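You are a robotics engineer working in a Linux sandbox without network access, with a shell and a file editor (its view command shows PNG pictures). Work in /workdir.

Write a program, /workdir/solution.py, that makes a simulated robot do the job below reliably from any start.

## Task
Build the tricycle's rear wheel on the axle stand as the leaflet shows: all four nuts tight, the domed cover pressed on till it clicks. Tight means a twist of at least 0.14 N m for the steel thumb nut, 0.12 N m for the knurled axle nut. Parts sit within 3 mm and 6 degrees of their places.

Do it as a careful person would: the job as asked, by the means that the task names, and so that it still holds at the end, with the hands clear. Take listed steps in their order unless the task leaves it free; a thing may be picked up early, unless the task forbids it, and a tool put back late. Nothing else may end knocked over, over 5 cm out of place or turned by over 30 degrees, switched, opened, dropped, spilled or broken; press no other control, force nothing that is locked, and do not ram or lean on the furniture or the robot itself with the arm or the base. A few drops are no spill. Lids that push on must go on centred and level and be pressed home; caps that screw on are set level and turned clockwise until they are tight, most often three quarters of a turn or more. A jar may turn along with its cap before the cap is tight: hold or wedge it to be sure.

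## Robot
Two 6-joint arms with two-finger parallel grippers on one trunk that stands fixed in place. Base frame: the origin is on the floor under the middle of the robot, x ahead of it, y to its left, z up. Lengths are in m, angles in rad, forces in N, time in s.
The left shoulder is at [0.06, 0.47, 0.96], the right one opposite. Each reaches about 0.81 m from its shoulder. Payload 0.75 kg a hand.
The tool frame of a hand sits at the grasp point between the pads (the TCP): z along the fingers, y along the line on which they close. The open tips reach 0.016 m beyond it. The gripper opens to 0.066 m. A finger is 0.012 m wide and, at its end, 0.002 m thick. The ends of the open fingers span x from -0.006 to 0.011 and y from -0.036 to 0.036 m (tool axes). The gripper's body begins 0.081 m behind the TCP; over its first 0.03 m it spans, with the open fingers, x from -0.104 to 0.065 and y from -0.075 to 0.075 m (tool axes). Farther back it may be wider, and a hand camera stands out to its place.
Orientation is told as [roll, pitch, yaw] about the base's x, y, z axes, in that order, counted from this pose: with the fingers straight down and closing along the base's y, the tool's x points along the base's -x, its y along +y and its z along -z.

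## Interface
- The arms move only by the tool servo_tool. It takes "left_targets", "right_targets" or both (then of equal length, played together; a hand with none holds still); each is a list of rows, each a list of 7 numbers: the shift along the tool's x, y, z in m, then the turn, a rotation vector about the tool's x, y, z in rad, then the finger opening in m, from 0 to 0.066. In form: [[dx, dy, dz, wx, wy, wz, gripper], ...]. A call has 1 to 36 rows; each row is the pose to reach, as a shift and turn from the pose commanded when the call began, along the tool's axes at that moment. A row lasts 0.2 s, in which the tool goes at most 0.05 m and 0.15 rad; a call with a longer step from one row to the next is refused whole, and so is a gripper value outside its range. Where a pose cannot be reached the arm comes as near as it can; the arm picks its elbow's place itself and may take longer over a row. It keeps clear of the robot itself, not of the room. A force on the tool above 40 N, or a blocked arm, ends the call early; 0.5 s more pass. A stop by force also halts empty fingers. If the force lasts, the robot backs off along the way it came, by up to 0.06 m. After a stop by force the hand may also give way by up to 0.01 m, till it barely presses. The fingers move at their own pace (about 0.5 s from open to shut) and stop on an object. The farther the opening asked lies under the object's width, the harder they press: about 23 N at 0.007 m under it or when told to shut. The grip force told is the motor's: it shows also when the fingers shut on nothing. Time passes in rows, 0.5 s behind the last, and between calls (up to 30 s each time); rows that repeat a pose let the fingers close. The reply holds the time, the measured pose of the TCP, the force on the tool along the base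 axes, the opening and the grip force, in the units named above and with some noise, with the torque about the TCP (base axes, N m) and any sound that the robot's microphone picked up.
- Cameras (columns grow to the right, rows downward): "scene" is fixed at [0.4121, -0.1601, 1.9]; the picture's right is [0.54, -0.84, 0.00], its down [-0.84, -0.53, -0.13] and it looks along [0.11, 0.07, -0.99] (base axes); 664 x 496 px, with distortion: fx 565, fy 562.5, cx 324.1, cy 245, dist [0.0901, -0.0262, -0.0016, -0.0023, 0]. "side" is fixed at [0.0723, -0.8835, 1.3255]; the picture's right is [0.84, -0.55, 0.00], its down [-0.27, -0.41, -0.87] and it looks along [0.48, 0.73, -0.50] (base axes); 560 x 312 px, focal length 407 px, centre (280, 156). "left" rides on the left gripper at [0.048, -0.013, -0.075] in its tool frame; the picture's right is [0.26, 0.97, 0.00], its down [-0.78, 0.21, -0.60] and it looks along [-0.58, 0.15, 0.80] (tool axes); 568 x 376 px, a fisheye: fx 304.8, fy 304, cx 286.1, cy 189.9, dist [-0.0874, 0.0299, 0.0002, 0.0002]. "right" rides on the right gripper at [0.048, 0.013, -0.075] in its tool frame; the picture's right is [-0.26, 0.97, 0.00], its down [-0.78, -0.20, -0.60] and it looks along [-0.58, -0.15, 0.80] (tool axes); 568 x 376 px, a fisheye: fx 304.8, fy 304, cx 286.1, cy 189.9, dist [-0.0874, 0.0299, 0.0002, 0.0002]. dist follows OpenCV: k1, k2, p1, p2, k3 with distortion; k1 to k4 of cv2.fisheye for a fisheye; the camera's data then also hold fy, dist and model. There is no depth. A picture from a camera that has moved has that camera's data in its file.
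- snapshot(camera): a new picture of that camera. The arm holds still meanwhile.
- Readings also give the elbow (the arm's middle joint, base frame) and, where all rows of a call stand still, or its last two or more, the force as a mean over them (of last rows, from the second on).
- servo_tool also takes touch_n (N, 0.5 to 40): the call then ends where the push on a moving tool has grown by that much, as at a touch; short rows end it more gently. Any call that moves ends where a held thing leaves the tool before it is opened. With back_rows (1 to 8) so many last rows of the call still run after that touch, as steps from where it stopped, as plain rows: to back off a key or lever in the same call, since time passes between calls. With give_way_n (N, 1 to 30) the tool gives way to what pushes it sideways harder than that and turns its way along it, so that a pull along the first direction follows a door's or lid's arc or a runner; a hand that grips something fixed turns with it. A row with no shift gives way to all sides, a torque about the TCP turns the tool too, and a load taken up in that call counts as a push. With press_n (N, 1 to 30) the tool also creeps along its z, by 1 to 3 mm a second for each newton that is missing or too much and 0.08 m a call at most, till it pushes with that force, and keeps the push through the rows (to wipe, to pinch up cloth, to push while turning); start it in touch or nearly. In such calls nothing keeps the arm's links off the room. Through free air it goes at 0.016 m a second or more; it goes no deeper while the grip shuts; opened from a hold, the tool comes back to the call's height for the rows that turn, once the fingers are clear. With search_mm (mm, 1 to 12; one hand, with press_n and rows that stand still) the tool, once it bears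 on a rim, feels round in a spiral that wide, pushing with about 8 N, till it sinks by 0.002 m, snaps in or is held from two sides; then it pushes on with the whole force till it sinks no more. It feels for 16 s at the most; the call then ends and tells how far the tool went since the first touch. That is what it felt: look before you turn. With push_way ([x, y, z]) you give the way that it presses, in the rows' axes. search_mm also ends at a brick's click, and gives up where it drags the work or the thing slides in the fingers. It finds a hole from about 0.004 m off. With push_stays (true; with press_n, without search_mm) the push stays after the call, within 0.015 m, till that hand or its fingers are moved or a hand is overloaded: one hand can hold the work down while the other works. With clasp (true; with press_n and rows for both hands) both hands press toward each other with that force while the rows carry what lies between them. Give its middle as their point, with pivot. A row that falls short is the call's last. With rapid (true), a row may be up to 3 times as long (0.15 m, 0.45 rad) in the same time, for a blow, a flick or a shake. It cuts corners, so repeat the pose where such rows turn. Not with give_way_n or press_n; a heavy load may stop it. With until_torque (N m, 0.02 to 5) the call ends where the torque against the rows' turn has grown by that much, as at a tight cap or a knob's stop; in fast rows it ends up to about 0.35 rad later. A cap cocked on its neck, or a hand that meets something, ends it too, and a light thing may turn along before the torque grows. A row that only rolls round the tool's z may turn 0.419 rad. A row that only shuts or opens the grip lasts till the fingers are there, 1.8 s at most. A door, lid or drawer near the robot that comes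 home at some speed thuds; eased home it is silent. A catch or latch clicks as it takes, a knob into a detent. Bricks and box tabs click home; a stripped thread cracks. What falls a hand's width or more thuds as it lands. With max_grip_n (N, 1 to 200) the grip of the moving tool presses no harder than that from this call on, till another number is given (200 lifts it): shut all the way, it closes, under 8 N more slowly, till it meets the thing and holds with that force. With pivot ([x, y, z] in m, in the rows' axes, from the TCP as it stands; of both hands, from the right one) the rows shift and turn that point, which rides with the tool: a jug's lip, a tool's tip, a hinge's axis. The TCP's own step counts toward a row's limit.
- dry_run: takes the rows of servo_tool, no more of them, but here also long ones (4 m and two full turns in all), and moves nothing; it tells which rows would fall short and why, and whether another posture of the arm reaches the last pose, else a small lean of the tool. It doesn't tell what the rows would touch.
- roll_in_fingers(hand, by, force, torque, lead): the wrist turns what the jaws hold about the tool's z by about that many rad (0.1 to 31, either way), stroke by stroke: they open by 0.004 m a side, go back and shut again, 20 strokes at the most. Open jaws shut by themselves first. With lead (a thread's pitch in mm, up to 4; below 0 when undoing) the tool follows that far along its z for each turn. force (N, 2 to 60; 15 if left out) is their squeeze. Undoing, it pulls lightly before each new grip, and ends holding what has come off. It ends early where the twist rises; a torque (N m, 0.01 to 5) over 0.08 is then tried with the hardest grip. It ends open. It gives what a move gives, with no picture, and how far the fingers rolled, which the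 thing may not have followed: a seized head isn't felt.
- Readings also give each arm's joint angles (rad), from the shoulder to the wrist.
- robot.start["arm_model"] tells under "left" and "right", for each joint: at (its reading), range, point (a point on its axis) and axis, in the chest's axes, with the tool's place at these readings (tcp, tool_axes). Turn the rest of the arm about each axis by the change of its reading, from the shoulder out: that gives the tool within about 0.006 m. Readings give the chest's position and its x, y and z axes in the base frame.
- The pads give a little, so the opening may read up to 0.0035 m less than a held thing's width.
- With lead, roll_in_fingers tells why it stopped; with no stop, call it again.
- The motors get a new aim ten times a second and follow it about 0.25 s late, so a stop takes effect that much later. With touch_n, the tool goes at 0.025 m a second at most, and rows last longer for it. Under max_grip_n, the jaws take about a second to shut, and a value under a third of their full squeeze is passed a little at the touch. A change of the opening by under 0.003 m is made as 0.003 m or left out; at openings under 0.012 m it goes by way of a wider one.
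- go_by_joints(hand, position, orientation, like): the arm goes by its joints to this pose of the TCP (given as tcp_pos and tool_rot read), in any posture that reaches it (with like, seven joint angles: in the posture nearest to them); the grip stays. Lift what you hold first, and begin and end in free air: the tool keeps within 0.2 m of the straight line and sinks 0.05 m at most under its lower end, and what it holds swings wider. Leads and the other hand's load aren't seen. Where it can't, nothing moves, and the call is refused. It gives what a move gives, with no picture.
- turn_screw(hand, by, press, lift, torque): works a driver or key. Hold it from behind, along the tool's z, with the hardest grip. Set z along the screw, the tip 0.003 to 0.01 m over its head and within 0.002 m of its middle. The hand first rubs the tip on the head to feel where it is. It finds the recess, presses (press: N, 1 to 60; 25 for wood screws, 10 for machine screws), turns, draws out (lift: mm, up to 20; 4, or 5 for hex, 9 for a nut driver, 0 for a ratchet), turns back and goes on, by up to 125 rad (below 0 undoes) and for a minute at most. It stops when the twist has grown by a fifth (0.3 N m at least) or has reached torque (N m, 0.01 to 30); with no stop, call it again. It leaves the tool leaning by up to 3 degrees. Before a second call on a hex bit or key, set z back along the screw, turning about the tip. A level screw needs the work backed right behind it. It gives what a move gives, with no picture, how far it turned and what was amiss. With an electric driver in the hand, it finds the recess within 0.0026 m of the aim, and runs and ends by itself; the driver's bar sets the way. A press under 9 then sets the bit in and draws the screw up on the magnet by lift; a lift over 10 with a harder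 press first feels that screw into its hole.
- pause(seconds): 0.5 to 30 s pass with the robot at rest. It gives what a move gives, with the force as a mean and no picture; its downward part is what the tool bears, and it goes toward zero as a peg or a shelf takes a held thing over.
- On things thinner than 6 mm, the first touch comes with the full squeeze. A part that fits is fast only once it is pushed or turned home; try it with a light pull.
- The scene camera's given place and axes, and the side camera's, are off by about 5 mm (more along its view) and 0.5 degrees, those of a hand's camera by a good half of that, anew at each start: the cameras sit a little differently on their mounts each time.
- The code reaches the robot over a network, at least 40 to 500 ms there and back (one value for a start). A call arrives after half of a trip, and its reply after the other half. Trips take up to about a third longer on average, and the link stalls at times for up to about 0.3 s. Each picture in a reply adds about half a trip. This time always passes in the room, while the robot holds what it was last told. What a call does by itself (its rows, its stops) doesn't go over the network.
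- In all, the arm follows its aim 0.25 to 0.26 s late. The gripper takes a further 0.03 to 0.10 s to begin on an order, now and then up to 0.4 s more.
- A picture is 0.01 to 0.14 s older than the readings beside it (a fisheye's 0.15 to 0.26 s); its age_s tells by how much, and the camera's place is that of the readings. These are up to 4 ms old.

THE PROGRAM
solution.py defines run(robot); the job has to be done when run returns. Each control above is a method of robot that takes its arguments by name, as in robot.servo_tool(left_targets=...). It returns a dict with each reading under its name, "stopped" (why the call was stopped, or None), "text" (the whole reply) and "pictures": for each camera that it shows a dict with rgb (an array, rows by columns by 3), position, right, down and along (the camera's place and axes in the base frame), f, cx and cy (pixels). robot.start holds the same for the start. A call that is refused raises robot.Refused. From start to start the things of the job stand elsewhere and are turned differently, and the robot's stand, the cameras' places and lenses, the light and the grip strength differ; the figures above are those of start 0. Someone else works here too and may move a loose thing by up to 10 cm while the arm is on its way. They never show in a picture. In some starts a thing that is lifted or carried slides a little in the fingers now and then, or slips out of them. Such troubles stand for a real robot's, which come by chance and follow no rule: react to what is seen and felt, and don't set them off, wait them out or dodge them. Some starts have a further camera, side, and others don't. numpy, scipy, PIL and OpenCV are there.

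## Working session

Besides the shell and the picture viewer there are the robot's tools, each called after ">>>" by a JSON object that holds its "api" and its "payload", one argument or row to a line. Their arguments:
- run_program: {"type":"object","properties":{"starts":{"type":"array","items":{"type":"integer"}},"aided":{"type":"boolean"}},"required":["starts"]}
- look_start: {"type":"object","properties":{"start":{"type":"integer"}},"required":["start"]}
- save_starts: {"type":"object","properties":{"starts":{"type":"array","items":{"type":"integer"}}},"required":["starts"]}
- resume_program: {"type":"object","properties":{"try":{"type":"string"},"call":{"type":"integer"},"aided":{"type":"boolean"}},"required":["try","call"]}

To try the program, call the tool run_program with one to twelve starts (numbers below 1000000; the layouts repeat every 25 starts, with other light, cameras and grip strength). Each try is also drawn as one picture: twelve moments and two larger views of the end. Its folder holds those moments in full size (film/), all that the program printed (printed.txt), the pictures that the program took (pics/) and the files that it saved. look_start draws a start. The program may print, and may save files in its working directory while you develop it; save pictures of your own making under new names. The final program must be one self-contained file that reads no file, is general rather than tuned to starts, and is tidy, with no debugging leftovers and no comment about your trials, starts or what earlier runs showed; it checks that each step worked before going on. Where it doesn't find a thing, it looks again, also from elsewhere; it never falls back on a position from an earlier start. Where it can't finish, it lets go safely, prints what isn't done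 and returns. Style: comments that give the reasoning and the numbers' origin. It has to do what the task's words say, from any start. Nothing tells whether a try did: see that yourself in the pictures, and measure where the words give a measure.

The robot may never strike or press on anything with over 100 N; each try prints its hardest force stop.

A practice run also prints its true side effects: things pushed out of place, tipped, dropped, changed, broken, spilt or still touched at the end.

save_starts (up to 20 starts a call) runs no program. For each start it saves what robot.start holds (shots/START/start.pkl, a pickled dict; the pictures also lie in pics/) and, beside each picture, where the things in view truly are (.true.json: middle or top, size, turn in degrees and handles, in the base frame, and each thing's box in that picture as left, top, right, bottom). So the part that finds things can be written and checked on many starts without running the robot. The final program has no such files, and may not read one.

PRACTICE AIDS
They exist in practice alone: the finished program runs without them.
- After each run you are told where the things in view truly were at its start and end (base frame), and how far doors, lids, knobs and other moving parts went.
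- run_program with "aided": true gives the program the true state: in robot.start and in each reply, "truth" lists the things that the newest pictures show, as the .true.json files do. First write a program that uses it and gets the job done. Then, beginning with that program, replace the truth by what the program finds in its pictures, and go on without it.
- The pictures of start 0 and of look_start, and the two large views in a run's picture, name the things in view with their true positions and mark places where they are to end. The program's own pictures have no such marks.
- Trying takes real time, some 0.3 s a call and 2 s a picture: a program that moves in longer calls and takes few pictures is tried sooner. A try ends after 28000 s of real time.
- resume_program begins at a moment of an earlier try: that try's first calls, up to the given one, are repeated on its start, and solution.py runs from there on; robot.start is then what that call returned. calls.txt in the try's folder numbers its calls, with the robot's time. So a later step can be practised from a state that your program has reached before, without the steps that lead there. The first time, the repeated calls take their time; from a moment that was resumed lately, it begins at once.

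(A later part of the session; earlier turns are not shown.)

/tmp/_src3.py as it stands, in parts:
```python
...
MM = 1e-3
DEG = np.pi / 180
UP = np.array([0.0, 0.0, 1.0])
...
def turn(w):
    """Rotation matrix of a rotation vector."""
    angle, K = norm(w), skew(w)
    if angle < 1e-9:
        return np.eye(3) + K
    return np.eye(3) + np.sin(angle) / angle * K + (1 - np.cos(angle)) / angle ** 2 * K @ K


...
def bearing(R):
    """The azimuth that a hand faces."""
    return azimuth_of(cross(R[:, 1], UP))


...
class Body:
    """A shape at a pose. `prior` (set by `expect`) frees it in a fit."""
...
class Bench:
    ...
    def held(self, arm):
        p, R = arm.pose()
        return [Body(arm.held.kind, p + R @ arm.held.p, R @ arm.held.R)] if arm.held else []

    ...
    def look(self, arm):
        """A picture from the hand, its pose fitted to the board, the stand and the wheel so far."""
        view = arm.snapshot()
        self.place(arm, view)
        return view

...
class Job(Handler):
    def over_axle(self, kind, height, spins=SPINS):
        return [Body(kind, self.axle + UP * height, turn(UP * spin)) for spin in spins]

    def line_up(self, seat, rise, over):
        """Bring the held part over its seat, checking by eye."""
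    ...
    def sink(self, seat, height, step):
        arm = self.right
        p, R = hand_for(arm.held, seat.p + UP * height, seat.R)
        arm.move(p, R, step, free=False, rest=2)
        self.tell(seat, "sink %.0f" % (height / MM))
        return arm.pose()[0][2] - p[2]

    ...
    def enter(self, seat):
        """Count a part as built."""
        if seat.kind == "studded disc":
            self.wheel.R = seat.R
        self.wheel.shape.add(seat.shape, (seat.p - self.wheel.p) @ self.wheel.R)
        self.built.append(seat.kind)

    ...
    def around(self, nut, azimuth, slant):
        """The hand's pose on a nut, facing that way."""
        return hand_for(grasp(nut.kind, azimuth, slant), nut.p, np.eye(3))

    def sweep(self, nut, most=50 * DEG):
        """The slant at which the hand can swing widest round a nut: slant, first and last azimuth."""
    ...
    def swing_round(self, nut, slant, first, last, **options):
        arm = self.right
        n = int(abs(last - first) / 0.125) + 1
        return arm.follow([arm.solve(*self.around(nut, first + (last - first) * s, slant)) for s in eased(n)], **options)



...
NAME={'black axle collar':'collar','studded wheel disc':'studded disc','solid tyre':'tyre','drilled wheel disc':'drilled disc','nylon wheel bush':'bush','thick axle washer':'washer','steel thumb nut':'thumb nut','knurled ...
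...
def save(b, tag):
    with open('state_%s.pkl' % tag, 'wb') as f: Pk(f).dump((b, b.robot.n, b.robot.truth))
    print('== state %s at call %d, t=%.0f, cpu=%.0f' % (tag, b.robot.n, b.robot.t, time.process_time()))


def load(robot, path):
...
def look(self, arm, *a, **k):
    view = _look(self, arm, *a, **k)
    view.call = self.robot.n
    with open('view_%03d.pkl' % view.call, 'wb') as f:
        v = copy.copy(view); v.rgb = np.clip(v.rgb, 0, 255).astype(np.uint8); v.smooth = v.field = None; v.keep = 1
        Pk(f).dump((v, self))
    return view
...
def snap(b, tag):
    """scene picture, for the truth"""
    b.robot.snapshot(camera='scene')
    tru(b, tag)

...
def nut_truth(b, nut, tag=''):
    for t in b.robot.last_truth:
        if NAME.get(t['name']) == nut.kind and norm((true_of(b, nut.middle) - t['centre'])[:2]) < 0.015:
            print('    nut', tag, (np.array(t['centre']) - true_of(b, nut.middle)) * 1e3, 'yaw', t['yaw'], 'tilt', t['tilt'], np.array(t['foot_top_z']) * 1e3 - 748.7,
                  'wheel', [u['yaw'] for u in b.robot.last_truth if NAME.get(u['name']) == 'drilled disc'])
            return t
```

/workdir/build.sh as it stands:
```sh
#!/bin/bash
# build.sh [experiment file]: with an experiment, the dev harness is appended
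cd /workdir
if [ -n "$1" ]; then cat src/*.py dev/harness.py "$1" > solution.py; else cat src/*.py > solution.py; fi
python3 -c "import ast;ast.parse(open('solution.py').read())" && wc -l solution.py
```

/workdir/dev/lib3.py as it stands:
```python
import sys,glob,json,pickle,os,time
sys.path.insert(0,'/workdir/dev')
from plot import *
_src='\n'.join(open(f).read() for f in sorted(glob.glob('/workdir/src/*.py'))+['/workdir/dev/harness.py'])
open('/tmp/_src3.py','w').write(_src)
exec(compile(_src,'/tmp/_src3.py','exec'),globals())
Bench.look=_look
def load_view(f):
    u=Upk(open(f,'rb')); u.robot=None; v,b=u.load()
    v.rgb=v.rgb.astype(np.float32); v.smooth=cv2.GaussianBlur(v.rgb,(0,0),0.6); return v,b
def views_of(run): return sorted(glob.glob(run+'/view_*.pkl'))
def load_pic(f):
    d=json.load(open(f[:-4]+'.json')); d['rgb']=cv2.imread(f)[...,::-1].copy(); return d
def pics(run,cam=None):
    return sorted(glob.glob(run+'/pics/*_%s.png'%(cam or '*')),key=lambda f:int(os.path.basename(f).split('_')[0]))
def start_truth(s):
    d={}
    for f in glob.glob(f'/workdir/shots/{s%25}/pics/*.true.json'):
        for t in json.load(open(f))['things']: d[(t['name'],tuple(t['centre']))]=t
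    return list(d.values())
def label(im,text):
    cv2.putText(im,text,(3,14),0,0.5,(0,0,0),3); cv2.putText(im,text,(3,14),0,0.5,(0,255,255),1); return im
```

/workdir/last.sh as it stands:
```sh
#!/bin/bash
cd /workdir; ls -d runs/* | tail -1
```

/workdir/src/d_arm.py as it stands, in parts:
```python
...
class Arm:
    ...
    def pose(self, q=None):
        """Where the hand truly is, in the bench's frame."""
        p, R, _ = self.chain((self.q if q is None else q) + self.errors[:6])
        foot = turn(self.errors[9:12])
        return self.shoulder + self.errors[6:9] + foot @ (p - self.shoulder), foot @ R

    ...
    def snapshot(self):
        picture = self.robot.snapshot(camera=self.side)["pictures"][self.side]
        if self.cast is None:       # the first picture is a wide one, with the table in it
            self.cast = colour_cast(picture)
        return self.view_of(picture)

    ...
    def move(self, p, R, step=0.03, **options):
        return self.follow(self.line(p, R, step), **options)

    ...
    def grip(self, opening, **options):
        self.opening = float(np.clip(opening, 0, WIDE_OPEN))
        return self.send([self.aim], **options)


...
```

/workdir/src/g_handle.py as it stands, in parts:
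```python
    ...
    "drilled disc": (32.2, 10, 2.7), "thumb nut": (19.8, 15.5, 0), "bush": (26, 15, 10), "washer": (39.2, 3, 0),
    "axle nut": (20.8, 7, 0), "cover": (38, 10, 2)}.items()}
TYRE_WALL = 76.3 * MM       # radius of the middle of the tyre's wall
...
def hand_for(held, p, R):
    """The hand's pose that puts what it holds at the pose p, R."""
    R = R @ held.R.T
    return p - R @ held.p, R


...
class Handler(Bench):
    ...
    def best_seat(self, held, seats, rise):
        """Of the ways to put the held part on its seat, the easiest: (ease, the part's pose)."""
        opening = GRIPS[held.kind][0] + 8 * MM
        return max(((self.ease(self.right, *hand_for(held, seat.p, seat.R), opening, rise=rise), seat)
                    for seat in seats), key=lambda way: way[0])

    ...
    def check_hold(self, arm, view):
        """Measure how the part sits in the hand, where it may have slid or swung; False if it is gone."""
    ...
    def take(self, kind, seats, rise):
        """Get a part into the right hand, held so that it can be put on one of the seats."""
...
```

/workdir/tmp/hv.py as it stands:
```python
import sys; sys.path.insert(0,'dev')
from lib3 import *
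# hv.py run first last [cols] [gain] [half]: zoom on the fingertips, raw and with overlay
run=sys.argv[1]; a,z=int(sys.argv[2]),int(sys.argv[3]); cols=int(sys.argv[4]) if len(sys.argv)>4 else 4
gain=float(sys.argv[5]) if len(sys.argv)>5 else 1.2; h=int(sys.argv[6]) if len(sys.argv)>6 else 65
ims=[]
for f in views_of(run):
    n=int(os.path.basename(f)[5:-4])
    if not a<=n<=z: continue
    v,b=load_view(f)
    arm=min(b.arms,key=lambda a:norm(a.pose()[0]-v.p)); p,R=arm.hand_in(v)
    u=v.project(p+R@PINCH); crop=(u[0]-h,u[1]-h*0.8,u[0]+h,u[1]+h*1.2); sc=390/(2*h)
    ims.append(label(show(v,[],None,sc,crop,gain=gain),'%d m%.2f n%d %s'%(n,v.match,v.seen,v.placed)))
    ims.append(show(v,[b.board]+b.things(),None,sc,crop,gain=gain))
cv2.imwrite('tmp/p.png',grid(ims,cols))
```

```bash
cd /workdir; head -120 runs/026_start0/out.txt | cut -c1-200
```

```text
relay bush left merit 1.80 slant 30
pick bush moved [ 0.1 -0.1  0. ] match 0.67 tilt 0.0
  at [ 0.  -0.5  1.2] [-0.2  0.  -0.1]
  width 25.0 of 26.0 22.9 [-0.4  0.2 -0.5]
  hold: match 0.69/0.67 n 137 shift [ 1.6  0.4 -0.4] turn [-0.1  0.2  0. ] width 25.0
    est-truth [-1.1 -1.1 -0.3] tilt 0.4/0
  hold: match 0.71/0.61 n 138 shift [ 0.3  0.1 -0.4] turn [-0.  -1.1  0. ] width 25.0
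    est-truth [ 0.3 -1.1 -1.2] tilt 1.7/1
  down [ 0.7 -0.1 -0.4]
take bush merit 0.41 slant 35
pick bush moved [ 0.3  0.3 -0.1] match 0.74 tilt 0.1
  at [ 1.6 -0.8  2.1] [-0.3  0.1 -0.2]
  width 24.0 of 26.0 22.9 [-1.7  0.5 -0.4]
  hold: match 0.75/0.71 n 126 shift [ 1.1 -0.6 -0.1] turn [-0.2  0.3  0.2] width 24.0
    est-truth [-0.2  0.5 -0.8] tilt 0.5/1
ease 0.04095530817658319 19.991730266096393
  hold: match 0.62/0.57 n 127 shift [-0.4  0.2  0.1] turn [-0.5  0.6  0.3] width 24.0
    est-truth [-0.8  0.2 -0.8] tilt 1.2/1
  [434] lined [-0.1  1.1 40.9] tilt [ 0.1  0.1 -0.1] F [ 3.   0.3 -3.3] T [ 5.3 -3.   3. ] w 24.0
  hold: match 0.57/0.50 n 126 shift [ 0.5 -0.2 -0.1] turn [ 0.2 -1.1 -0.1] width 24.0
    est-truth [-0.  -0.1 -1.3] tilt 1.0/1
  [437] lined [ 0.2 -0.4 36.9] tilt [ 0.2  0.3 -0.1] F [-4.2 -1.1  0.2] T [-0.8  3.5  3. ] w 24.0
  [438] sink 30 [-0.  -0.4 28.6] tilt [ 0.1 -0.1  0.1] F [5.2 1.1 0.9] T [ 2.1 -2.9  7. ] w 24.0
  hold: match 0.67/0.65 n 127 shift [-0.3  0.1  0.1] turn [ 0.1  0.4 -0.1] width 24.0
    est-truth [-0.2 -0.3 -1.2] tilt 0.3/1
  truth held studded disc [ 1.   1.  52.3] yaw 71.0 tilt 0 [36.3 68.3]
  truth held tyre [ 1.   0.  50.3] yaw 44.0 tilt 0 [39.3 61.3]
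  truth held drilled disc [ 1.   0.  58.3] yaw -50.0 tilt 0 [50.3 66.3]
  truth held bush [ 0.   0.  97.3] yaw -19.0 tilt 1 [ 87.3 106.3]
  truth held thumb nut [-40.   15.   63.3] yaw -132.0 tilt 0 [53.3 73.3]
  [440] sink 22 [-0.3 -0.3 23. ] tilt [-0.2 -0.2 -0.2] F [4.6 0.8 1.3] T [-0.6  1.3  5. ] w 24.0
  hold: match 0.68/0.66 n 126 shift [ 0.2 -0.1 -0.1] turn [ 0.3  0.1 -0.2] width 24.0
    est-truth [-0.  -0.2 -1.1] tilt 0.4/1
  truth held studded disc [ 1.   1.  52.3] yaw 71.0 tilt 0 [36.3 68.3]
  truth held tyre [ 1.   0.  50.3] yaw 44.0 tilt 0 [39.3 61.3]
  truth held drilled disc [ 1.   0.  58.3] yaw -50.0 tilt 0 [50.3 66.3]
  truth held bush [ 0.   0.  91.3] yaw -20.0 tilt 1 [ 82.3 100.3]
  truth held thumb nut [-40.   15.   63.3] yaw -131.0 tilt 0 [53.3 73.3]
  [442] sink 14 [ 1.1 -0.4 17.9] tilt [ 0.5 -0.5 -0.1] F [-1.9 -0.8  1.4] T [  3.1 -18.1   0. ] w 24.0
  hold: match 0.67/0.64 n 126 shift [ 0.  -0.1 -0. ] turn [ 0.4 -0.1 -0.3] width 24.0
    est-truth [ 0.2 -0.3 -1.2] tilt 0.6/1
  truth held studded disc [ 1.   1.  52.3] yaw 71.0 tilt 0 [36.3 68.3]
  truth held tyre [ 1.   0.  50.3] yaw 44.0 tilt 0 [39.3 61.3]
  truth held drilled disc [ 1.   0.  58.3] yaw -50.0 tilt 0 [50.3 66.3]
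  truth held bush [ 1.   0.  86.3] yaw -20.0 tilt 1 [77.3 95.3]
  truth held thumb nut [-40.   15.   63.3] yaw -131.0 tilt 0 [53.3 73.3]
  [444] sink 6 [ 1.3 -0.3  8.8] tilt [ 0.4 -0.4  0.1] F [-1.2 -0.3  1.4] T [-1.7 10.2 -7. ] w 24.0
  hold: match 0.68/0.59 n 125 shift [ 0.5  0.1 -0.3] turn [-0.4 -1.2  0.2] width 24.0
    est-truth [ 1.   0.5 -1.4] tilt 1.8/1
  truth held studded disc [ 1.   1.  52.3] yaw 71.0 tilt 0 [36.3 68.3]
  truth held tyre [ 1.   0.  50.3] yaw 44.0 tilt 0 [39.3 61.3]
  truth held drilled disc [ 1.   0.  58.3] yaw -50.0 tilt 0 [50.3 66.3]
  truth held bush [ 1.   0.  77.3] yaw -19.0 tilt 1 [68.3 86.3]
  truth held thumb nut [-40.   15.   63.3] yaw -131.0 tilt 0 [53.3 73.3]
  [446] sink 0 [ 1.7 -0.2  4.6] tilt [-0.1 -0.7  0.6] F [-5.5 -2.1  1.5] T [ 7.9 -7.3 -4. ] w 24.0
  hold: match 0.67/0.54 n 124 shift [ 0.8  0.  -0.3] turn [ 0.5 -1.1 -0.4] width 24.0
    est-truth [ 1.4  0.7 -1.9] tilt 1.9/1
  truth held studded disc [ 1.   1.  52.3] yaw 71.0 tilt 0 [36.3 68.3]
  truth held tyre [ 1.   0.  50.3] yaw 44.0 tilt 0 [39.3 61.3]
  truth held drilled disc [ 1.   0.  58.3] yaw -50.0 tilt 0 [50.3 66.3]
  truth held bush [ 1.   0.  73.3] yaw -19.0 tilt 1 [64.3 82.3]
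  truth held thumb nut [-40.   15.   63.3] yaw -132.0 tilt 0 [53.3 73.3]
  [448] sink -6 [ 2.6 -0.5 -0.2] tilt [ 0.2 -0.9  0.3] F [-3.9 -0.9  2.1] T [-1.9  0.7  0. ] w 24.0
  hold: match 0.54/0.40 n 122 shift [ 0.3 -0.1 -0.4] turn [-0.6  0.3  0.4] width 24.0
    est-truth [ 1.9  0.6 -2.7] tilt 1.2/2
  truth held studded disc [ 1.   1.  52.3] yaw 71.0 tilt 0 [36.3 68.3]
  truth held tyre [ 1.   0.  50.3] yaw 44.0 tilt 0 [39.3 61.3]
  truth held drilled disc [ 1.   0.  58.3] yaw -50.0 tilt 0 [50.3 66.3]
  truth held bush [ 1.   0.  69.3] yaw -19.0 tilt 2 [59.3 78.3]
  truth held thumb nut [-40.   15.   63.3] yaw -132.0 tilt 0 [53.3 73.3]
  truth end studded disc [ 1.   1.  52.3] yaw 71.0 tilt 0 [36.3 68.3]
  truth end tyre [ 1.   0.  50.3] yaw 44.0 tilt 0 [39.3 61.3]
  truth end drilled disc [ 1.   0.  58.3] yaw -50.0 tilt 0 [50.3 66.3]
  truth end bush [ 2.   1.  67.3] yaw -20.0 tilt 0 [58.3 76.3]
  truth end thumb nut [-40.   15.   63.3] yaw -132.0 tilt 0 [53.3 73.3]
== state bush at call 453, t=806, cpu=7
relay washer left merit 1.63 slant 30
pick washer moved [-0.1 -0.  -0.1] match 0.77 tilt 0.3
  at [-0.8  0.4 -1.2] [ 0.  -0.2 -0.2]
  width 37.0 of 39.2 22.9 [-0.2  0.  -0.3]
  hold: match 0.65/0.55 n 193 shift [1.  0.3 0.2] turn [-0.5  0.1  0.3] width 37.0
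    est-truth [-0.8 -0.7 -0.8] tilt 0.4/0
  hold: match 0.63/0.59 n 197 shift [-1.1 -0.   0.5] turn [-0.4  0.7  0.2] width 37.0
    est-truth [-1.1 -0.5 -0.2] tilt 1.8/1
  down [-0.2  0.7 -0.1]
take washer merit 0.43 slant 35
pick washer moved [ 0.5  0.4 -0.2] match 0.61 tilt 0.1
  at [-1.2 -0.1 -0.7] [ 0.1 -0.2  0.4]
  width 38.2 of 39.2 22.8 [-0.7  1.1  0. ]
  hold: match 0.65/0.55 n 188 shift [ 1.2 -0.7 -0.4] turn [ 0.2 -0.1 -0.1] width 38.2
    est-truth [ 0.5  0.5 -0.8] tilt 0.6/1
ease 0.5694083203373501 30.63038105368001
  hold: match 0.62/0.45 n 183 shift [ 0.3  0.  -0.3] turn [-0.2 -0.2  0.1] width 37.9
    est-truth [ 0.7  0.3 -1.1] tilt 0.3/0
  [489] lined [-0.9  0.8 22.1] tilt [ 0.3  0.2 -0. ] F [ 4.3 -0.6 -0.4] T [ 0.9  7.6 -4. ] w 37.9
  hold: match 0.67/0.51 n 186 shift [-0.2  0.   0.1] turn [-0.   0.1  0. ] width 37.9
    est-truth [-0.2  0.1 -1.4] tilt 0.4/1
  [492] lined [-0.9  0.4 18.1] tilt [ 0.1  0.4 -0.1] F [ 1.8  0.3 -2.8] T [-0.5 -0.9  1. ] w 37.9
  [493] sink 12 [-0.2 -0.2 14.4] tilt [-0.1 -0.2  0. ] F [ 0.7 -0.2  2.1] T [-4.  7.  2.] w 37.9
  hold: match 0.65/0.57 n 189 shift [-0.6 -0.   0.3] turn [ 0.2  0.1 -0.2] width 37.9
    est-truth [-0.5  0.2 -0.8] tilt 0.4/0
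  truth held studded disc [ 1.   1.  52.3] yaw 71.0 tilt 0 [36.3 68.3]
  truth held tyre [ 1.   0.  50.3] yaw 44.0 tilt 0 [39.3 61.3]
  truth held drilled disc [ 1.   0.  58.3] yaw -50.0 tilt 0 [50.3 66.3]
  truth held bush [ 2.   1.  67.3] yaw -20.0 tilt 0 [58.3 76.3]
  truth held washer [ 0.  -1.  94.3] yaw -49.0 tilt 0 [92.3 97.3]
  truth held thumb nut [-40.   15.   63.3] yaw -132.0 tilt 0 [53.3 73.3]
  [495] sink 6 [0.9 1.6 7.1] tilt [ 0.2 -0.3  0.2] F [-5.5  0.2  0.7] T [ 3.7  8.3 -6. ] w 37.9
  hold: match 0.74/0.63 n 189 shift [-0.2  0.1  0.1] turn [-0.2 -0.   0.2] width 37.9
    est-truth [-0.2  0.4 -0.3] tilt 0.6/1
  truth held studded disc [ 1.   1.  52.3] yaw 71.0 tilt 0 [36.3 68.3]
  truth held tyre [ 1.   0.  50.3] yaw 44.0 tilt 0 [39.3 61.3]
  truth held drilled disc [ 1.   0.  58.3] yaw -50.0 tilt 0 [50.3 66.3]
  truth held bush [ 2.   1.  67.3] yaw -20.0 tilt 0 [58.3 76.3]
  truth held washer [ 0.   1.  86.3] yaw -49.0 tilt 1 [84.3 89.3]
  truth held thumb nut [-40.   15.   63.3] yaw -132.0 tilt 0 [53.3 73.3]
  [497] sink 0 [0.5 0.4 2.8] tilt [ 0.4 -0.2  0. ] F [ 0.1 -0.8  2.4] T [-0.4  7.2 -1. ] w 37.9
  hold: match 0.69/0.64 n 188 shift [-0.3  0.   0.3] turn [-0.  -0.2  0. ] width 37.9
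    est-truth [-1.  -0.4 -1.1] tilt 0.7/1
  truth held studded disc [ 1.   1.  52.3] yaw 71.0 tilt 0 [36.3 68.3]
```

```bash
cd /workdir; tail -n +120 runs/026_start0/out.txt | grep -v "truth held \(stud\|tyre\|drill\|thumb\)" | cut -c1-200 | head -70
```

```text
  truth held bush [ 2.   1.  67.3] yaw -20.0 tilt 0 [58.3 76.3]
  truth held washer [ 1.   1.  83.3] yaw -49.0 tilt 1 [80.3 85.3]
  [499] sink -6 [ 2.5 -0.  -1. ] tilt [ 0.3 -0.4 -0.1] F [-12.5  -1.8   4.4] T [ 0.  0. -4.] w 37.4
  hold: match 0.64/0.61 n 192 shift [-1.2  0.1  0.2] turn [-0.1  0.5  0.1] width 37.4
    est-truth [-1.  -0.3 -0.1] tilt 0.4/1
  truth held bush [ 1.   1.  67.3] yaw -17.0 tilt 1 [58.3 76.3]
  truth held washer [ 2.   1.  78.3] yaw -45.0 tilt 1 [76.3 81.3]
  truth end studded disc [ 1.   1.  52.3] yaw 71.0 tilt 0 [36.3 68.3]
  truth end tyre [ 1.   0.  50.3] yaw 44.0 tilt 0 [39.3 61.3]
  truth end drilled disc [ 1.   0.  58.3] yaw -50.0 tilt 0 [50.3 66.3]
  truth end bush [ 1.   1.  67.3] yaw -17.0 tilt 0 [58.3 76.3]
  truth end washer [ 2.   1.  78.3] yaw -45.0 tilt 0 [76.3 81.3]
  truth end thumb nut [-40.   15.   63.3] yaw -131.0 tilt 0 [53.3 73.3]
== state washer at call 504, t=884, cpu=13
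relay axle nut right merit 2.04 slant 30
pick axle nut moved [0.  0.1 0.1] match 0.75 tilt 0.2
  at [-0.8 -1.3  0.1] [ 0.1 -0.3 -0.1]
  width 21.1 of 20.8 22.9 [-1.2  2.4  0.3]
  hold: match 0.81/0.68 n 93 shift [ 1.8 -0.7 -0.5] turn [ 0.7  0.3 -0.4] width 21.1
    est-truth [ 0.3  0.2 -1.7] tilt 1.2/0
  hold: match 0.86/0.69 n 93 shift [ 0.2  0.1 -0.2] turn [-0.7 -0.2  0.4] width 21.1
    est-truth [-0.   0.1 -1.5] tilt 0.9/1
  down [ 0.3  2.  -0.3]
relay axle nut right merit 2.49 slant 30
pick axle nut moved [ 0.3  0.6 -0.7] match 0.75 tilt 0.1
  at [-0.9  1.  -0.2] [ 0.2 -0.1 -0. ]
  width 21.1 of 20.8 22.9 [ 1.3 -2.4  0.3]
  hold: match 0.88/0.74 n 94 shift [ 0.6 -0.6  0.1] turn [ 0.8  0.1 -0.4] width 21.1
    est-truth [ 0.1 -0.1 -1.7] tilt 0.9/0
  hold: match 0.88/0.74 n 94 shift [ 0. -0. -0.] turn [ 0.   0.2 -0. ] width 21.1
    est-truth [ 0.3 -0.6 -1.9] tilt 1.1/1
  down [-0.  -2.  -0.2]
relay axle nut right merit 2.50 slant 30
pick axle nut moved [-0.2 -2.6  0.1] match 0.50 tilt 0.1
  at [ 0.2 -0.2 -1.3] [ 0.1  0.  -0.2]
  width 21.1 of 20.8 23.6 [-0.4  1.  -0.2]
  hold: match 0.87/0.69 n 93 shift [ 0.2 -0.6  0.3] turn [ 0.3  0.3 -0.2] width 21.1
    est-truth [-1.1 -5.5  0.2] tilt 0.3/0
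  hold: match 0.84/0.74 n 93 shift [-0.6 -0.   0.2] turn [ 0.1  0.  -0.1] width 21.1
    est-truth [-2.2 -3.3  0. ] tilt 0.3/0
  down [ 1.   0.4 -0.3]
relay axle nut right merit 2.48 slant 30
pick axle nut moved [ 0.3 -0.8 -1.2] match 0.70 tilt 0.1
  at [-1.1  0.3 -1.7] [ 0.2 -0.3 -0.1]
  width 21.1 of 20.8 23.0 [ 1.3 -2.5 -0.1]
  hold: match 0.87/0.71 n 93 shift [-0.2 -0.6  1.2] turn [ 1.4 -0.4 -0.9] width 21.1
    est-truth [-0.2 -4.4 -0.5] tilt 1.8/2
  hold: match 0.86/0.71 n 94 shift [-0.2 -0.   0.1] turn [ 0.1  0.2 -0. ] width 21.1
    est-truth [-1.1 -4.4 -1.7] tilt 1.7/1
  down [ 1.4 -0.2 -0.6]
relay axle nut right merit 2.49 slant 30
pick axle nut moved [ 0.2  0.2 -0.9] match 0.70 tilt 0.1
  at [-1.3 -0.  -0.9] [ 0.2 -0.2 -0. ]
  width 21.1 of 20.8 22.6 [ 1.  -3.2 -0. ]
  hold: match 0.82/0.63 n 94 shift [ 0.  -0.6  0.6] turn [ 0.1 -0.6 -0. ] width 21.1
    est-truth [-0.6 -1.3 -1.1] tilt 0.2/0
  hold: match 0.84/0.65 n 95 shift [-0.1 -0.   0.1] turn [-0.1 -0.1  0.1] width 21.1
    est-truth [-1.  -1.6 -0.6] tilt 0.3/0
  down [-0.4 -0.2  0.3]
relay axle nut right merit 2.46 slant 30
pick axle nut moved [ 0.2 -0.4 -0.5] match 0.73 tilt 0.0
  at [-1.9 -0.7 -0.8] [ 0.1 -0.7 -0.1]
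  width 21.1 of 20.8 22.6 [-0.4  2.1 -0.2]
  hold: match 0.82/0.61 n 97 shift [ 0.2 -0.6  0.1] turn [ 0.3  0.2 -0.2] width 21.1
    est-truth [-0.9 -1.7 -0.9] tilt 0.6/1
  hold: match 0.78/0.58 n 98 shift [-0.1 -0.  -0.1] turn [ 0.2 -0.2 -0.1] width 21.1
    est-truth [-0.4 -1.6 -0.4] tilt 0.8/1
  down [-1.1 -0.4 -0.2]
relay axle nut right merit 2.52 slant 30
pick axle nut moved [ 0.3  0.5 -1.2] match 0.71 tilt 0.1
```

```bash
cd /workdir; sed -i 's/"axle nut": (20.8, 7, 0), "cover": (38, 10, 2)/"axle nut": (21, 9, 2), "cover": (38, 10, 2.5)/' src/g_handle.py
cat > exp/e13.py <<'EOF'

def go(robot):
    b = load(robot, '/workdir/runs/026_start0/state_washer.pkl')
    arm = b.right
    kind, H, entry = 'axle nut', 81.3, 92.8
    seats = b.over_axle(kind, H * MM); rise = (entry - H) * MM
    b.take(kind, seats, rise + 14 * MM)
    ease, seat = b.best_seat(arm.held, seats, rise + 14 * MM)
    print('ease', ease, bearing(hand_for(arm.held, seat.p, seat.R)[1]) / DEG); assert ease > 0
    b.line_up(seat, rise, rise + 14 * MM)
    for h in (8, 4, 0, -3):
        lag = b.sink(seat, h * MM, 0.004)
        b.check_hold(arm, b.look(arm)); nut_truth(b, seat)
        if lag > 5 * MM: break
    b.seat = seat
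    save(b, 'an_on')
    print(b.sweep(b.held(arm)[0]))
EOF
./build.sh exp/e13.py
```

```text
1721 solution.py
```

>>> {"api": "resume_program", "payload": {
  "try": "026_start0",
  "call": 504,
  "aided": true
}}

```text
start 0: the program ran to its end; ended at 918 s after 25 calls; force stops 0; side effects: wheel axle nut is still touched; picture: runs/027_start0/film.png
truly, at the start (base frame, m): black axle collar middle [0.509, 0.331, 0.746], turned 153.0 degrees; studded wheel disc middle [0.706, -0.311, 0.765], turned 179.0 degrees; solid tyre middle [0.671, 0.221, 0.76], turned -178.0 degrees; drilled wheel disc middle [0.532, -0.495, 0.756], turned -87.0 degrees; nylon wheel bush middle [0.531, 0.243, 0.758], turned -22.0 degrees; thick axle washer middle [0.49, 0.13, 0.759], turned -90.0 degrees; steel thumb nut middle [0.476, -0.13, 0.759], turned -173.0 degrees; steel thumb nut middle [0.473, -0.091, 0.759], turned -1.0 degrees; steel thumb nut middle [0.536, -0.304, 0.759], turned 66.0 degrees; knurled axle nut middle [0.479, 0.049, 0.755], turned 79.0 degrees; domed axle cover middle [0.452, -0.031, 0.759], turned 21.0 degrees
truly, at the end (base frame, m): studded wheel disc middle [0.641, -0.099, 0.801], turned 71.0 degrees; solid tyre middle [0.641, -0.1, 0.799], turned 44.0 degrees; drilled wheel disc middle [0.641, -0.1, 0.807], turned -50.0 degrees; nylon wheel bush middle [0.641, -0.099, 0.816], turned -17.0 degrees; thick axle washer middle [0.642, -0.099, 0.827], turned -45.0 degrees; steel thumb nut middle [0.477, -0.129, 0.759], turned -173.0 degrees; steel thumb nut middle [0.6, -0.085, 0.812], turned -131.0 degrees; steel thumb nut middle [0.537, -0.303, 0.759], turned 66.0 degrees; knurled axle nut middle [0.642, -0.1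, 0.844], turned 39.0 degrees; domed axle cover middle [0.453, -0.03, 0.759], turned 21.0 degrees; axle stand middle [0.642, -0.1, 0.795], turned -90.0 degrees; wheel board middle [0.601, -0.099, 0.752], turned -90.0 degrees; wheel leaflet middle [0.926, -0.171, 0.873], turned -93.0 degrees
```

```bash
cd /workdir; cat $(./last.sh)/out.txt | cut -c1-200 | head -70; python3 tmp/hv.py $(./last.sh) 505 600 6
```

```text
take axle nut merit 0.18 slant 35
pick axle nut moved [ 0.1  0.3 -0.3] match 0.78 tilt 0.2
  at [ 0.7 -0.8  1.4] [-0.2  0.2 -0.1]
  width 21.1 of 21.0 23.3 [-0.4  0.8 -0.3]
  hold: match 0.88/0.73 n 92 shift [ 1.1 -0.6 -0.6] turn [ 0.5  0.2 -0.4] width 21.1
    est-truth [-0.9  1.  -1.3] tilt 0.7/0
ease 0.0034590884428409054 9.883482614428273
  hold: match 0.81/0.75 n 93 shift [-0.5 -0.   0.2] turn [ 0.1  0.1 -0. ] width 21.1
    est-truth [-1.1 -0.7 -0.4] tilt 0.5/1
  [520] lined [-0.7  0.8 17.1] tilt [0.2 0.2 0.2] F [ 9.   4.2 -1.2] T [-2.6  8.5  1. ] w 21.1
  hold: match 0.84/0.68 n 91 shift [ 0.1 -0.1  0. ] turn [ 0.2 -0.4 -0.1] width 21.1
    est-truth [-1.3 -0.6 -1. ] tilt 0.2/1
  [523] lined [-1.   0.2 11.2] tilt [-0.2  0.3  0.1] F [-3.7 -1.6  0.6] T [-0.5  3.1  3. ] w 21.1
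  [524] sink 8 [ 0.5 -0.5  7.8] tilt [-0.2 -0.2  0.1] F [1.7 1.3 1.6] T [-11.4  11.   -2. ] w 21.1
  hold: match 0.88/0.82 n 91 shift [ 0.1  0.1 -0.2] turn [ 0.3  0.2 -0.2] width 21.1
    est-truth [-1.  -0.  -0.3] tilt 0.6/0
    nut  [2. 0. 8.] yaw 39.0 tilt 0 [ 89.3 101.3] wheel [-50.0]
  [526] sink 4 [ 0.9 -0.1  7.6] tilt [-0.1 -0.2  0.1] F [2.8 2.3 1.9] T [-26.    2.1   4. ] w 21.1
  hold: match 0.89/0.81 n 91 shift [ 0.2  0.  -0.1] turn [ 0.2  0.1 -0.1] width 21.1
    est-truth [-0.7  0.1 -0.4] tilt 0.3/0
    nut  [2. 0. 8.] yaw 39.0 tilt 0 [ 89.3 101.3] wheel [-50.0]
  [528] sink 0 [ 1.4 -0.1  7.6] tilt [ 0.2 -0.6 -0. ] F [4.5 3.4 3.6] T [-28.   15.4  -1. ] w 21.1
  hold: match 0.89/0.84 n 90 shift [0. 0. 0.] turn [ 0.5  0.8 -0.3] width 21.1
    est-truth [-0.5  0.2 -0.5] tilt 0.4/0
    nut  [2. 0. 8.] yaw 39.0 tilt 0 [ 89.3 101.3] wheel [-50.0]
== state an_on at call 529, t=917, cpu=3
25.0 .....................
29.999999999999996 ........#####........
35.0 .....############....
40.0 ...###############...
45.0 ..#################..
50.0 ..######.....#######.
(np.float64(0.7853981633974483), np.float64(1.278942375990212), np.float64(-0.1173210256052516))
end: calls 529 t=917 cpu=3
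```

```bash
cd /workdir; cat runs/024_start0/out.txt | cut -c1-220 | head -20; tail -32 runs/023_start0/out.txt | cut -c1-220
```

```text
 [364] push 1 N az -10.4 [ 0.8 17.3  0.2] F [0.1 5.1 1.4] T [17.4  6.6 14. ] w 18.7 nut [-86.0] wheel [-11.0] aim-q [-38.3 -12.1  16.4 -28.4  -8.5   8. ]
 [366] push 2 N az -10.4 [ 0.6 15.7  0.7] F [-3.3  4.7 -0.3] T [21.9 -1.1 22. ] w 18.7 nut [-85.0] wheel [-9.0] aim-q [-53.3 -12.2  16.5 -33.7  -9.2   7.6]
 [368] push 3 N az -10.5 [ 0.6 13.1  0.8] F [-5.1  6.  -0.2] T [25.3 -3.3 24. ] w 18.7 nut [-83.0] wheel [-5.0] aim-q [-65.  -12.6  17.4 -44.4  -8.3  10.4]
 [370] push 4 N az -12.0 [ 2.5 -9.9  1.9] F [ 4.2  5.6 -2.5] T [17.2 -2.8 11. ] w 18.7 nut [-57.0] wheel [25.0] aim-q [-49.4 -13.9  16.7 -34.6   2.9   4.5]
 [372] push 5 N az -12.0 [  2.8 -10.5   1.9] F [-3.6  6.2 -2.8] T [ 34.3 -18.7  18. ] w 18.7 nut [-56.0] wheel [26.0] aim-q [-64.9 -17.   21.9 -44.4   0.6   5.8]
 [374] push 6 N az -11.7 [  2.9 -11.9   1.9] F [ 0.2  8.1 -3.4] T [33.1 -9.6 19. ] w 18.7 nut [-54.0] wheel [28.0] aim-q [-80.1 -16.6  18.7 -47.8   5.2   6.1]
 [376] push 7 N az -11.5 [  3.2 -13.7   1.2] F [ 8.1  9.9 -2.4] T [ 36.5 -11.8  20. ] w 19.0 nut [-52.0] wheel [31.0] aim-q [-95.1 -15.8  10.7 -45.8  15.6   3.5]
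 [378] push 8 N az -12.4 [  2.8 -26.9   1.5] F [ 7.4 10.2 -3.1] T [ 32.9 -15.4  18. ] w 19.2 nut [-40.0] wheel [43.0] aim-q [-92.5 -16.2   9.9 -47.2  18.3   2.4]
 [380] push 9 N az -13.9 [  0.6 -44.9   2.3] F [ 0.1  8.5 -3.1] T [ 37.1 -14.5  15. ] w 19.0 nut [-31.0] wheel [53.0] aim-q [-83.6 -17.5  13.2 -48.8   8.6   3.6]
 [382] push 10 N az -13.9 [  0.1 -46.7   2.5] F [ 1.5  9.7 -3.8] T [ 34.6 -16.5  11. ] w 18.7 nut [-31.0] wheel [53.0] aim-q [-96.7 -15.8   8.8 -57.1  10.5   3.6]
 [384] relax az -15.8 [ -2.2 -45.5   1.3] F [-3.2 -8.3  4.2] T [-24.8 -12.5 -13. ] w 18.7 nut [-33.0] wheel [50.0] aim-q [ 64.4 -13.4  16.   21.1 -18.8  -3.5]
  truth end studded disc [  1.  -26.   52.3] yaw 171.0 tilt 0 [36.3 68.3]
  truth end tyre [  2.  -27.   50.3] yaw 147.0 tilt 0 [39.3 61.3]
  truth end drilled disc [  2.  -26.   58.3] yaw 50.0 tilt 0 [50.3 66.3]
  truth end thumb nut [ -6.  -70.   63.3] yaw -33.0 tilt 0 [53.3 73.3]
end: calls 385 t=693 cpu=1
== state k9 at call 351, t=653, cpu=1
 [352] turned az -12 [ 0.2  2.2 -0.7] F [-9.3 -0.4 -0.1] T [-1.3 -3.9  5. ] w 18.7
    nut  [-0.2  2.  -0. ] yaw -3.0 tilt 0 [53.3 73.3] wheel [9.0]
== state k10 at call 356, t=664, cpu=1
 [357] turned az -10 [ 0.9 18.6  1. ] F [-7.2  1.8  0.3] T [10.6 -5.7 23. ] w 18.7
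 [359] pause az -10 [ 0.8 18.3  1. ] F [-6.3  0.8  1.2] T [ 7.3 -3.5 16. ] w 18.7
t: 669.4
left_tcp_pos: [0.2526, 0.3267, 0.9751]
left_tool_rot: [0.026, -0.091, -0.3]
left_ft_force: [0.0, -0.7, -0.2]
left_mean force: [0.03, -0.12, -0.08]
left_torque: [-0.02, 0.0, -0.01]
left_gripper_width: 0.0331
left_gripper_force: 0.2
left_joint angles: [0.688, -0.401, 0.0, 2.262, -0.063, 1.21, 0.407]
left_elbow: [0.0119, 0.51, 1.259]
right_tcp_pos: [0.599, -0.1134, 0.8277]
right_tool_rot: [-0.037, -0.531, -0.142]
right_ft_force: [-5.7, -2.7, 1.2]
right_mean force: [-5.89, -2.74, 0.14]
right_torque: [0.08, 0.01, 0.16]
right_gripper_width: 0.0187
right_gripper_force: 23.4
right_joint angle
 [360] pause az -10 [ 0.8 18.1  0.9] F [-6.3  1.6  1. ] T [ 1.4 -3.3 14. ] w 18.7
 [361] pause az -10 [ 0.7 18.1  0.6] F [-5.8  1.5  0.9] T [ 0.9 -4.1 12. ] w 18.7
  truth end studded disc [ 2.   0.  52.3] yaw 109.0 tilt 1 [35.3 69.3]
  truth end tyre [ 2.  -1.  50.3] yaw 83.0 tilt 1 [38.3 62.3]
  truth end drilled disc [ 2.   0.  58.3] yaw -12.0 tilt 1 [49.3 67.3]
  truth end thumb nut [-40.  -14.   63.3] yaw -87.0 tilt 1 [53.3 74.3]
== state tn_run at call 362, t=673, cpu=1
end: calls 362 t=673 cpu=1
```

View /workdir/tmp/p.png

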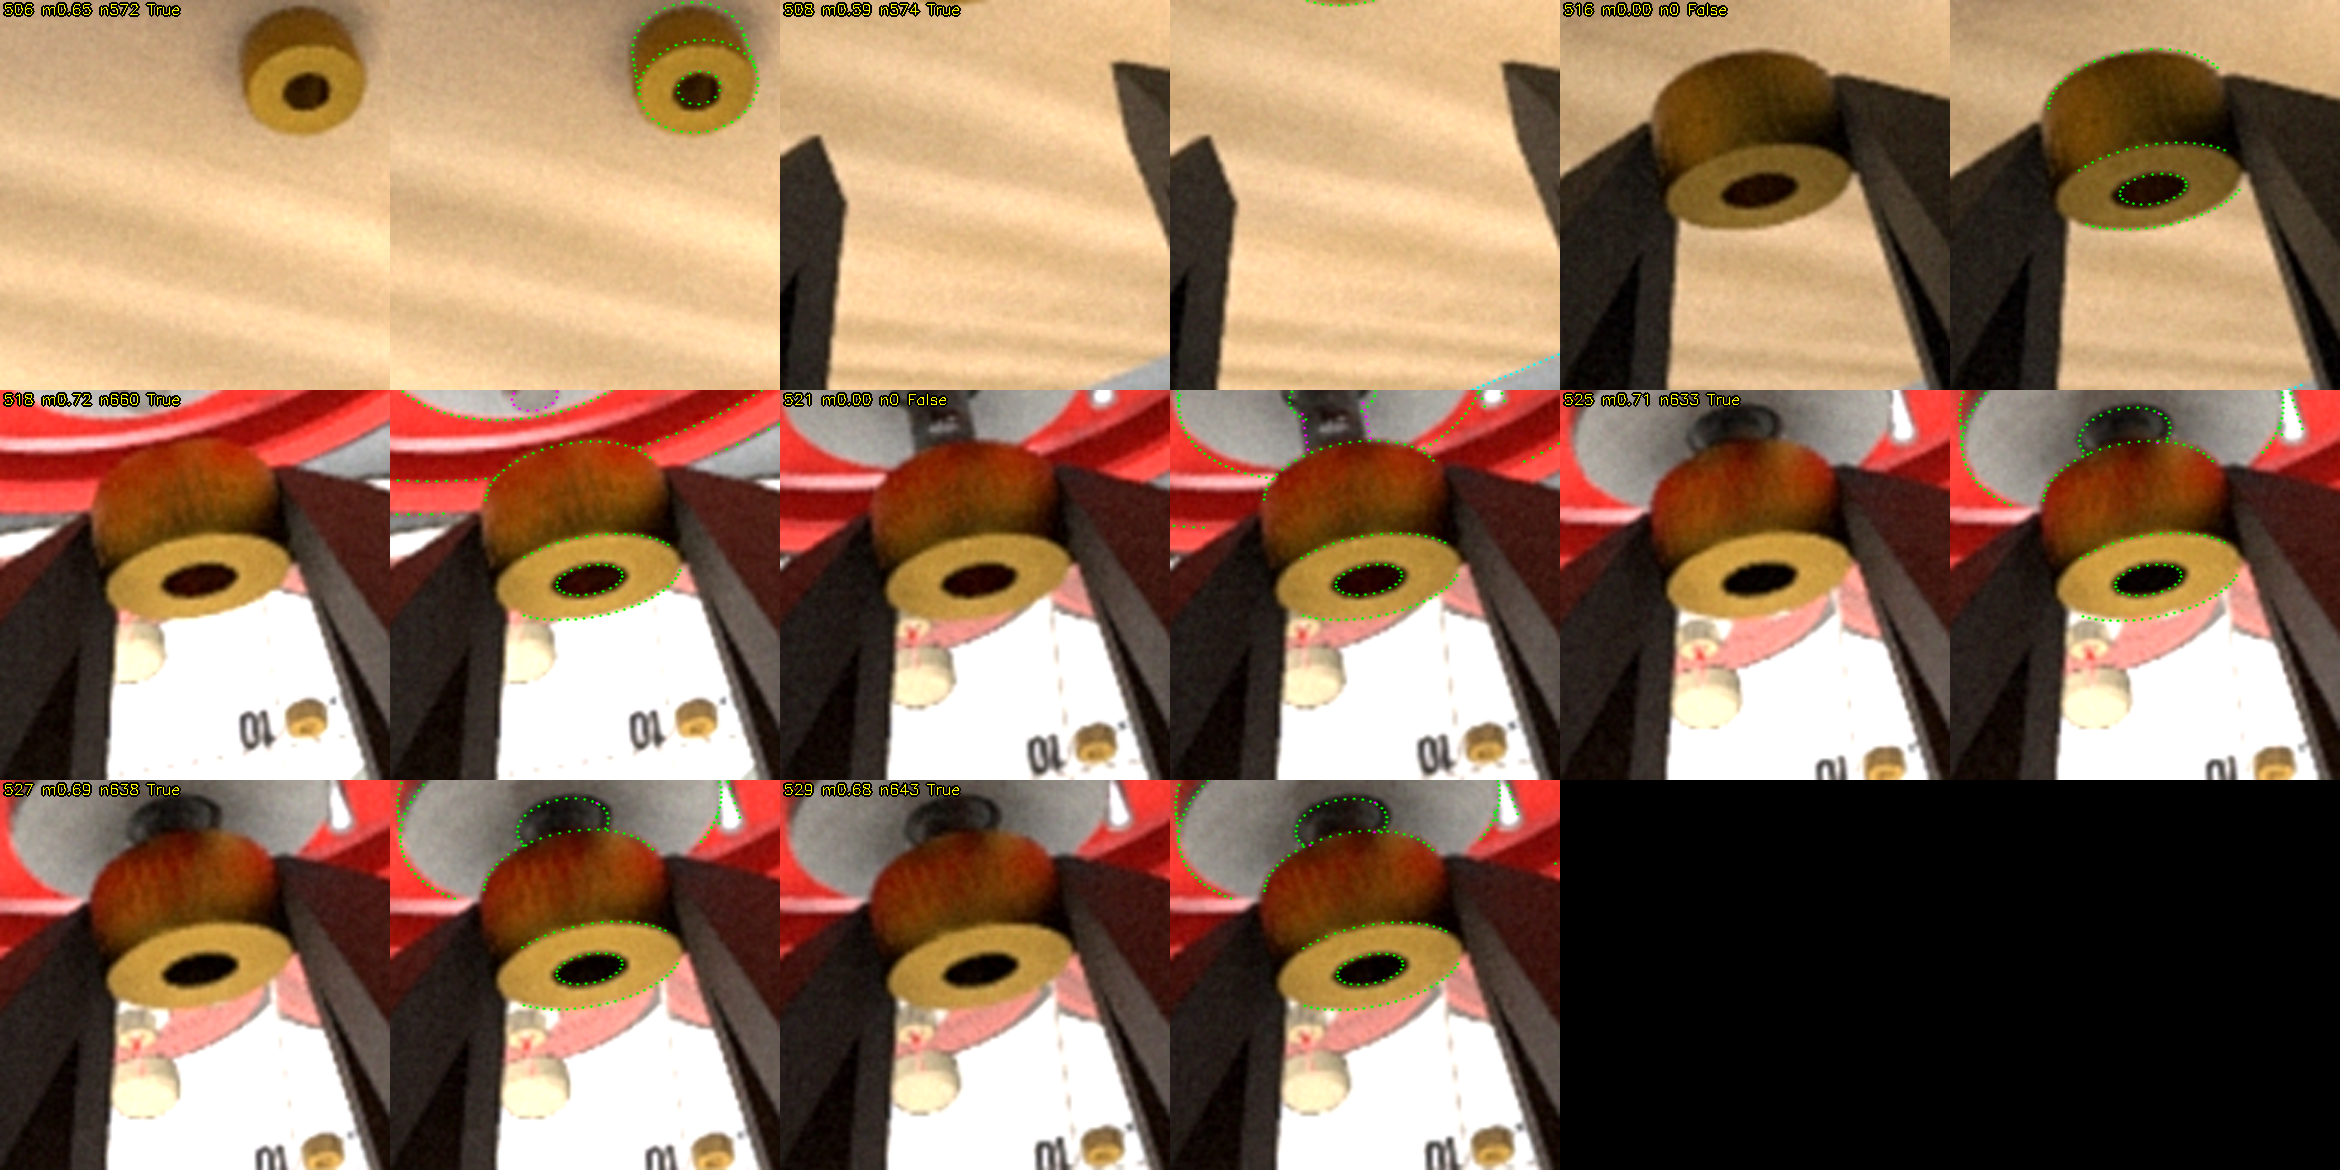

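```bash
cd /workdir; cat > exp/e14.py <<'EOF'

def go(robot):
    b = load(robot, '/workdir/runs/027_start0/state_an_on.pkl')
    arm = b.right
    nut = Body('axle nut', b.axle + UP * 89 * MM)
    slant = 42 * DEG; first, last = 70 * DEG, -4 * DEG
    F = turn(UP * 33 * DEG)
    def rep(tag):
        r = arm.reply; p, R = arm.pose(); a = bearing(R)
        d = (p - b.around(nut, a, slant)[0]) @ F / MM
        robot.snapshot(camera='right')
        T = robot.last_truth
        n = [(t['yaw'], round(t['foot_top_z'][0] * 1e3 - 748.7, 1), t['tilt']) for t in T if NAME.get(t['name']) == 'axle nut']; w = [t['yaw'] for t in T if NAME.get(t['name']) in ('drilled disc', 'stand', 'washer')]
        print(' [%d] %s az %.1f' % (robot.n, tag, a / DEG), d, 'F', np.array(r.get('right_mean force', r['right_ft_force'])) @ F, 'T', np.array(r['right_torque']) @ F * 100, 'w %.1f' % (arm.width / MM), 'nut', n, w, 'aim-q', (arm.aim - arm.q)[3:] * 1e3)
    az = bearing(arm.pose()[1]); slant = 35 * DEG
    b.swing_round(nut, slant, az, 0, free=False); rep('first')
    az = 0; slant = 42 * DEG; high = 0
    for k in range(44):
        arm.grip(31 * MM)
        b.swing_round(nut, slant, az, first)
        arm.grip(0)
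        nut.p[2] = max(nut.p[2] - 1.25 * MM * 74 / 360, b.axle[2] + 81 * MM)
        ok = b.swing_round(nut, slant, first, last, free=False, until_torque=(0.06, 0.1, 0.14, 0.18, 0.22, 5, 5)[high]); rep('turned %d' % k)
        az = bearing(arm.pose()[1])
        if k == 27: save(b, 'k27')
        if not ok or high >= 3: high += 1
        if high > 6: break
    arm.grip(31 * MM)
    arm.held = None
    b.enter(Body('axle nut', b.axle + UP * 81.3 * MM))
    arm.move(arm.pose()[0] + UP * 0.04, arm.pose()[1], rest=2)
    b.look(arm)
    snap(b, 'end')
    save(b, 'an_tight')
EOF
./build.sh exp/e14.py
```

```text
1738 solution.py
```

>>> {"api": "resume_program", "payload": {
  "try": "027_start0",
  "call": 529,
  "aided": true
}}

```text
start 0: the program ran to its end; ended at 1272 s after 181 calls; force stops 0; side effects: none; picture: runs/028_start0/film.png
truly, at the start (base frame, m): black axle collar middle [0.509, 0.331, 0.746], turned 153.0 degrees; studded wheel disc middle [0.706, -0.311, 0.765], turned 179.0 degrees; solid tyre middle [0.671, 0.221, 0.76], turned -178.0 degrees; drilled wheel disc middle [0.532, -0.495, 0.756], turned -87.0 degrees; nylon wheel bush middle [0.531, 0.243, 0.758], turned -22.0 degrees; thick axle washer middle [0.49, 0.13, 0.759], turned -90.0 degrees; steel thumb nut middle [0.476, -0.13, 0.759], turned -173.0 degrees; steel thumb nut middle [0.473, -0.091, 0.759], turned -1.0 degrees; steel thumb nut middle [0.536, -0.304, 0.759], turned 66.0 degrees; knurled axle nut middle [0.479, 0.049, 0.755], turned 79.0 degrees; domed axle cover middle [0.452, -0.031, 0.759], turned 21.0 degrees
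truly, at the end (base frame, m): studded wheel disc middle [0.641, -0.097, 0.801], turned 72.0 degrees; solid tyre middle [0.641, -0.097, 0.799], turned 46.0 degrees; drilled wheel disc middle [0.641, -0.097, 0.807], turned -49.0 degrees; thick axle washer middle [0.641, -0.097, 0.827], turned 66.0 degrees; steel thumb nut middle [0.478, -0.129, 0.759], turned -173.0 degrees; steel thumb nut middle [0.599, -0.083, 0.812], turned -130.0 degrees; steel thumb nut middle [0.538, -0.303, 0.759], turned 66.0 degrees; knurled axle nut middle [0.641, -0.097, 0.837], turned 40.0 degrees; domed axle cover middle [0.453, -0.03, 0.759], turned 21.0 degrees; axle stand middle [0.641, -0.097, 0.795], turned -90.0 degrees; wheel board middle [0.601, -0.099, 0.752], turned -90.0 degrees; wheel leaflet middle [0.926, -0.171, 0.873], turned -93.0 degrees
```

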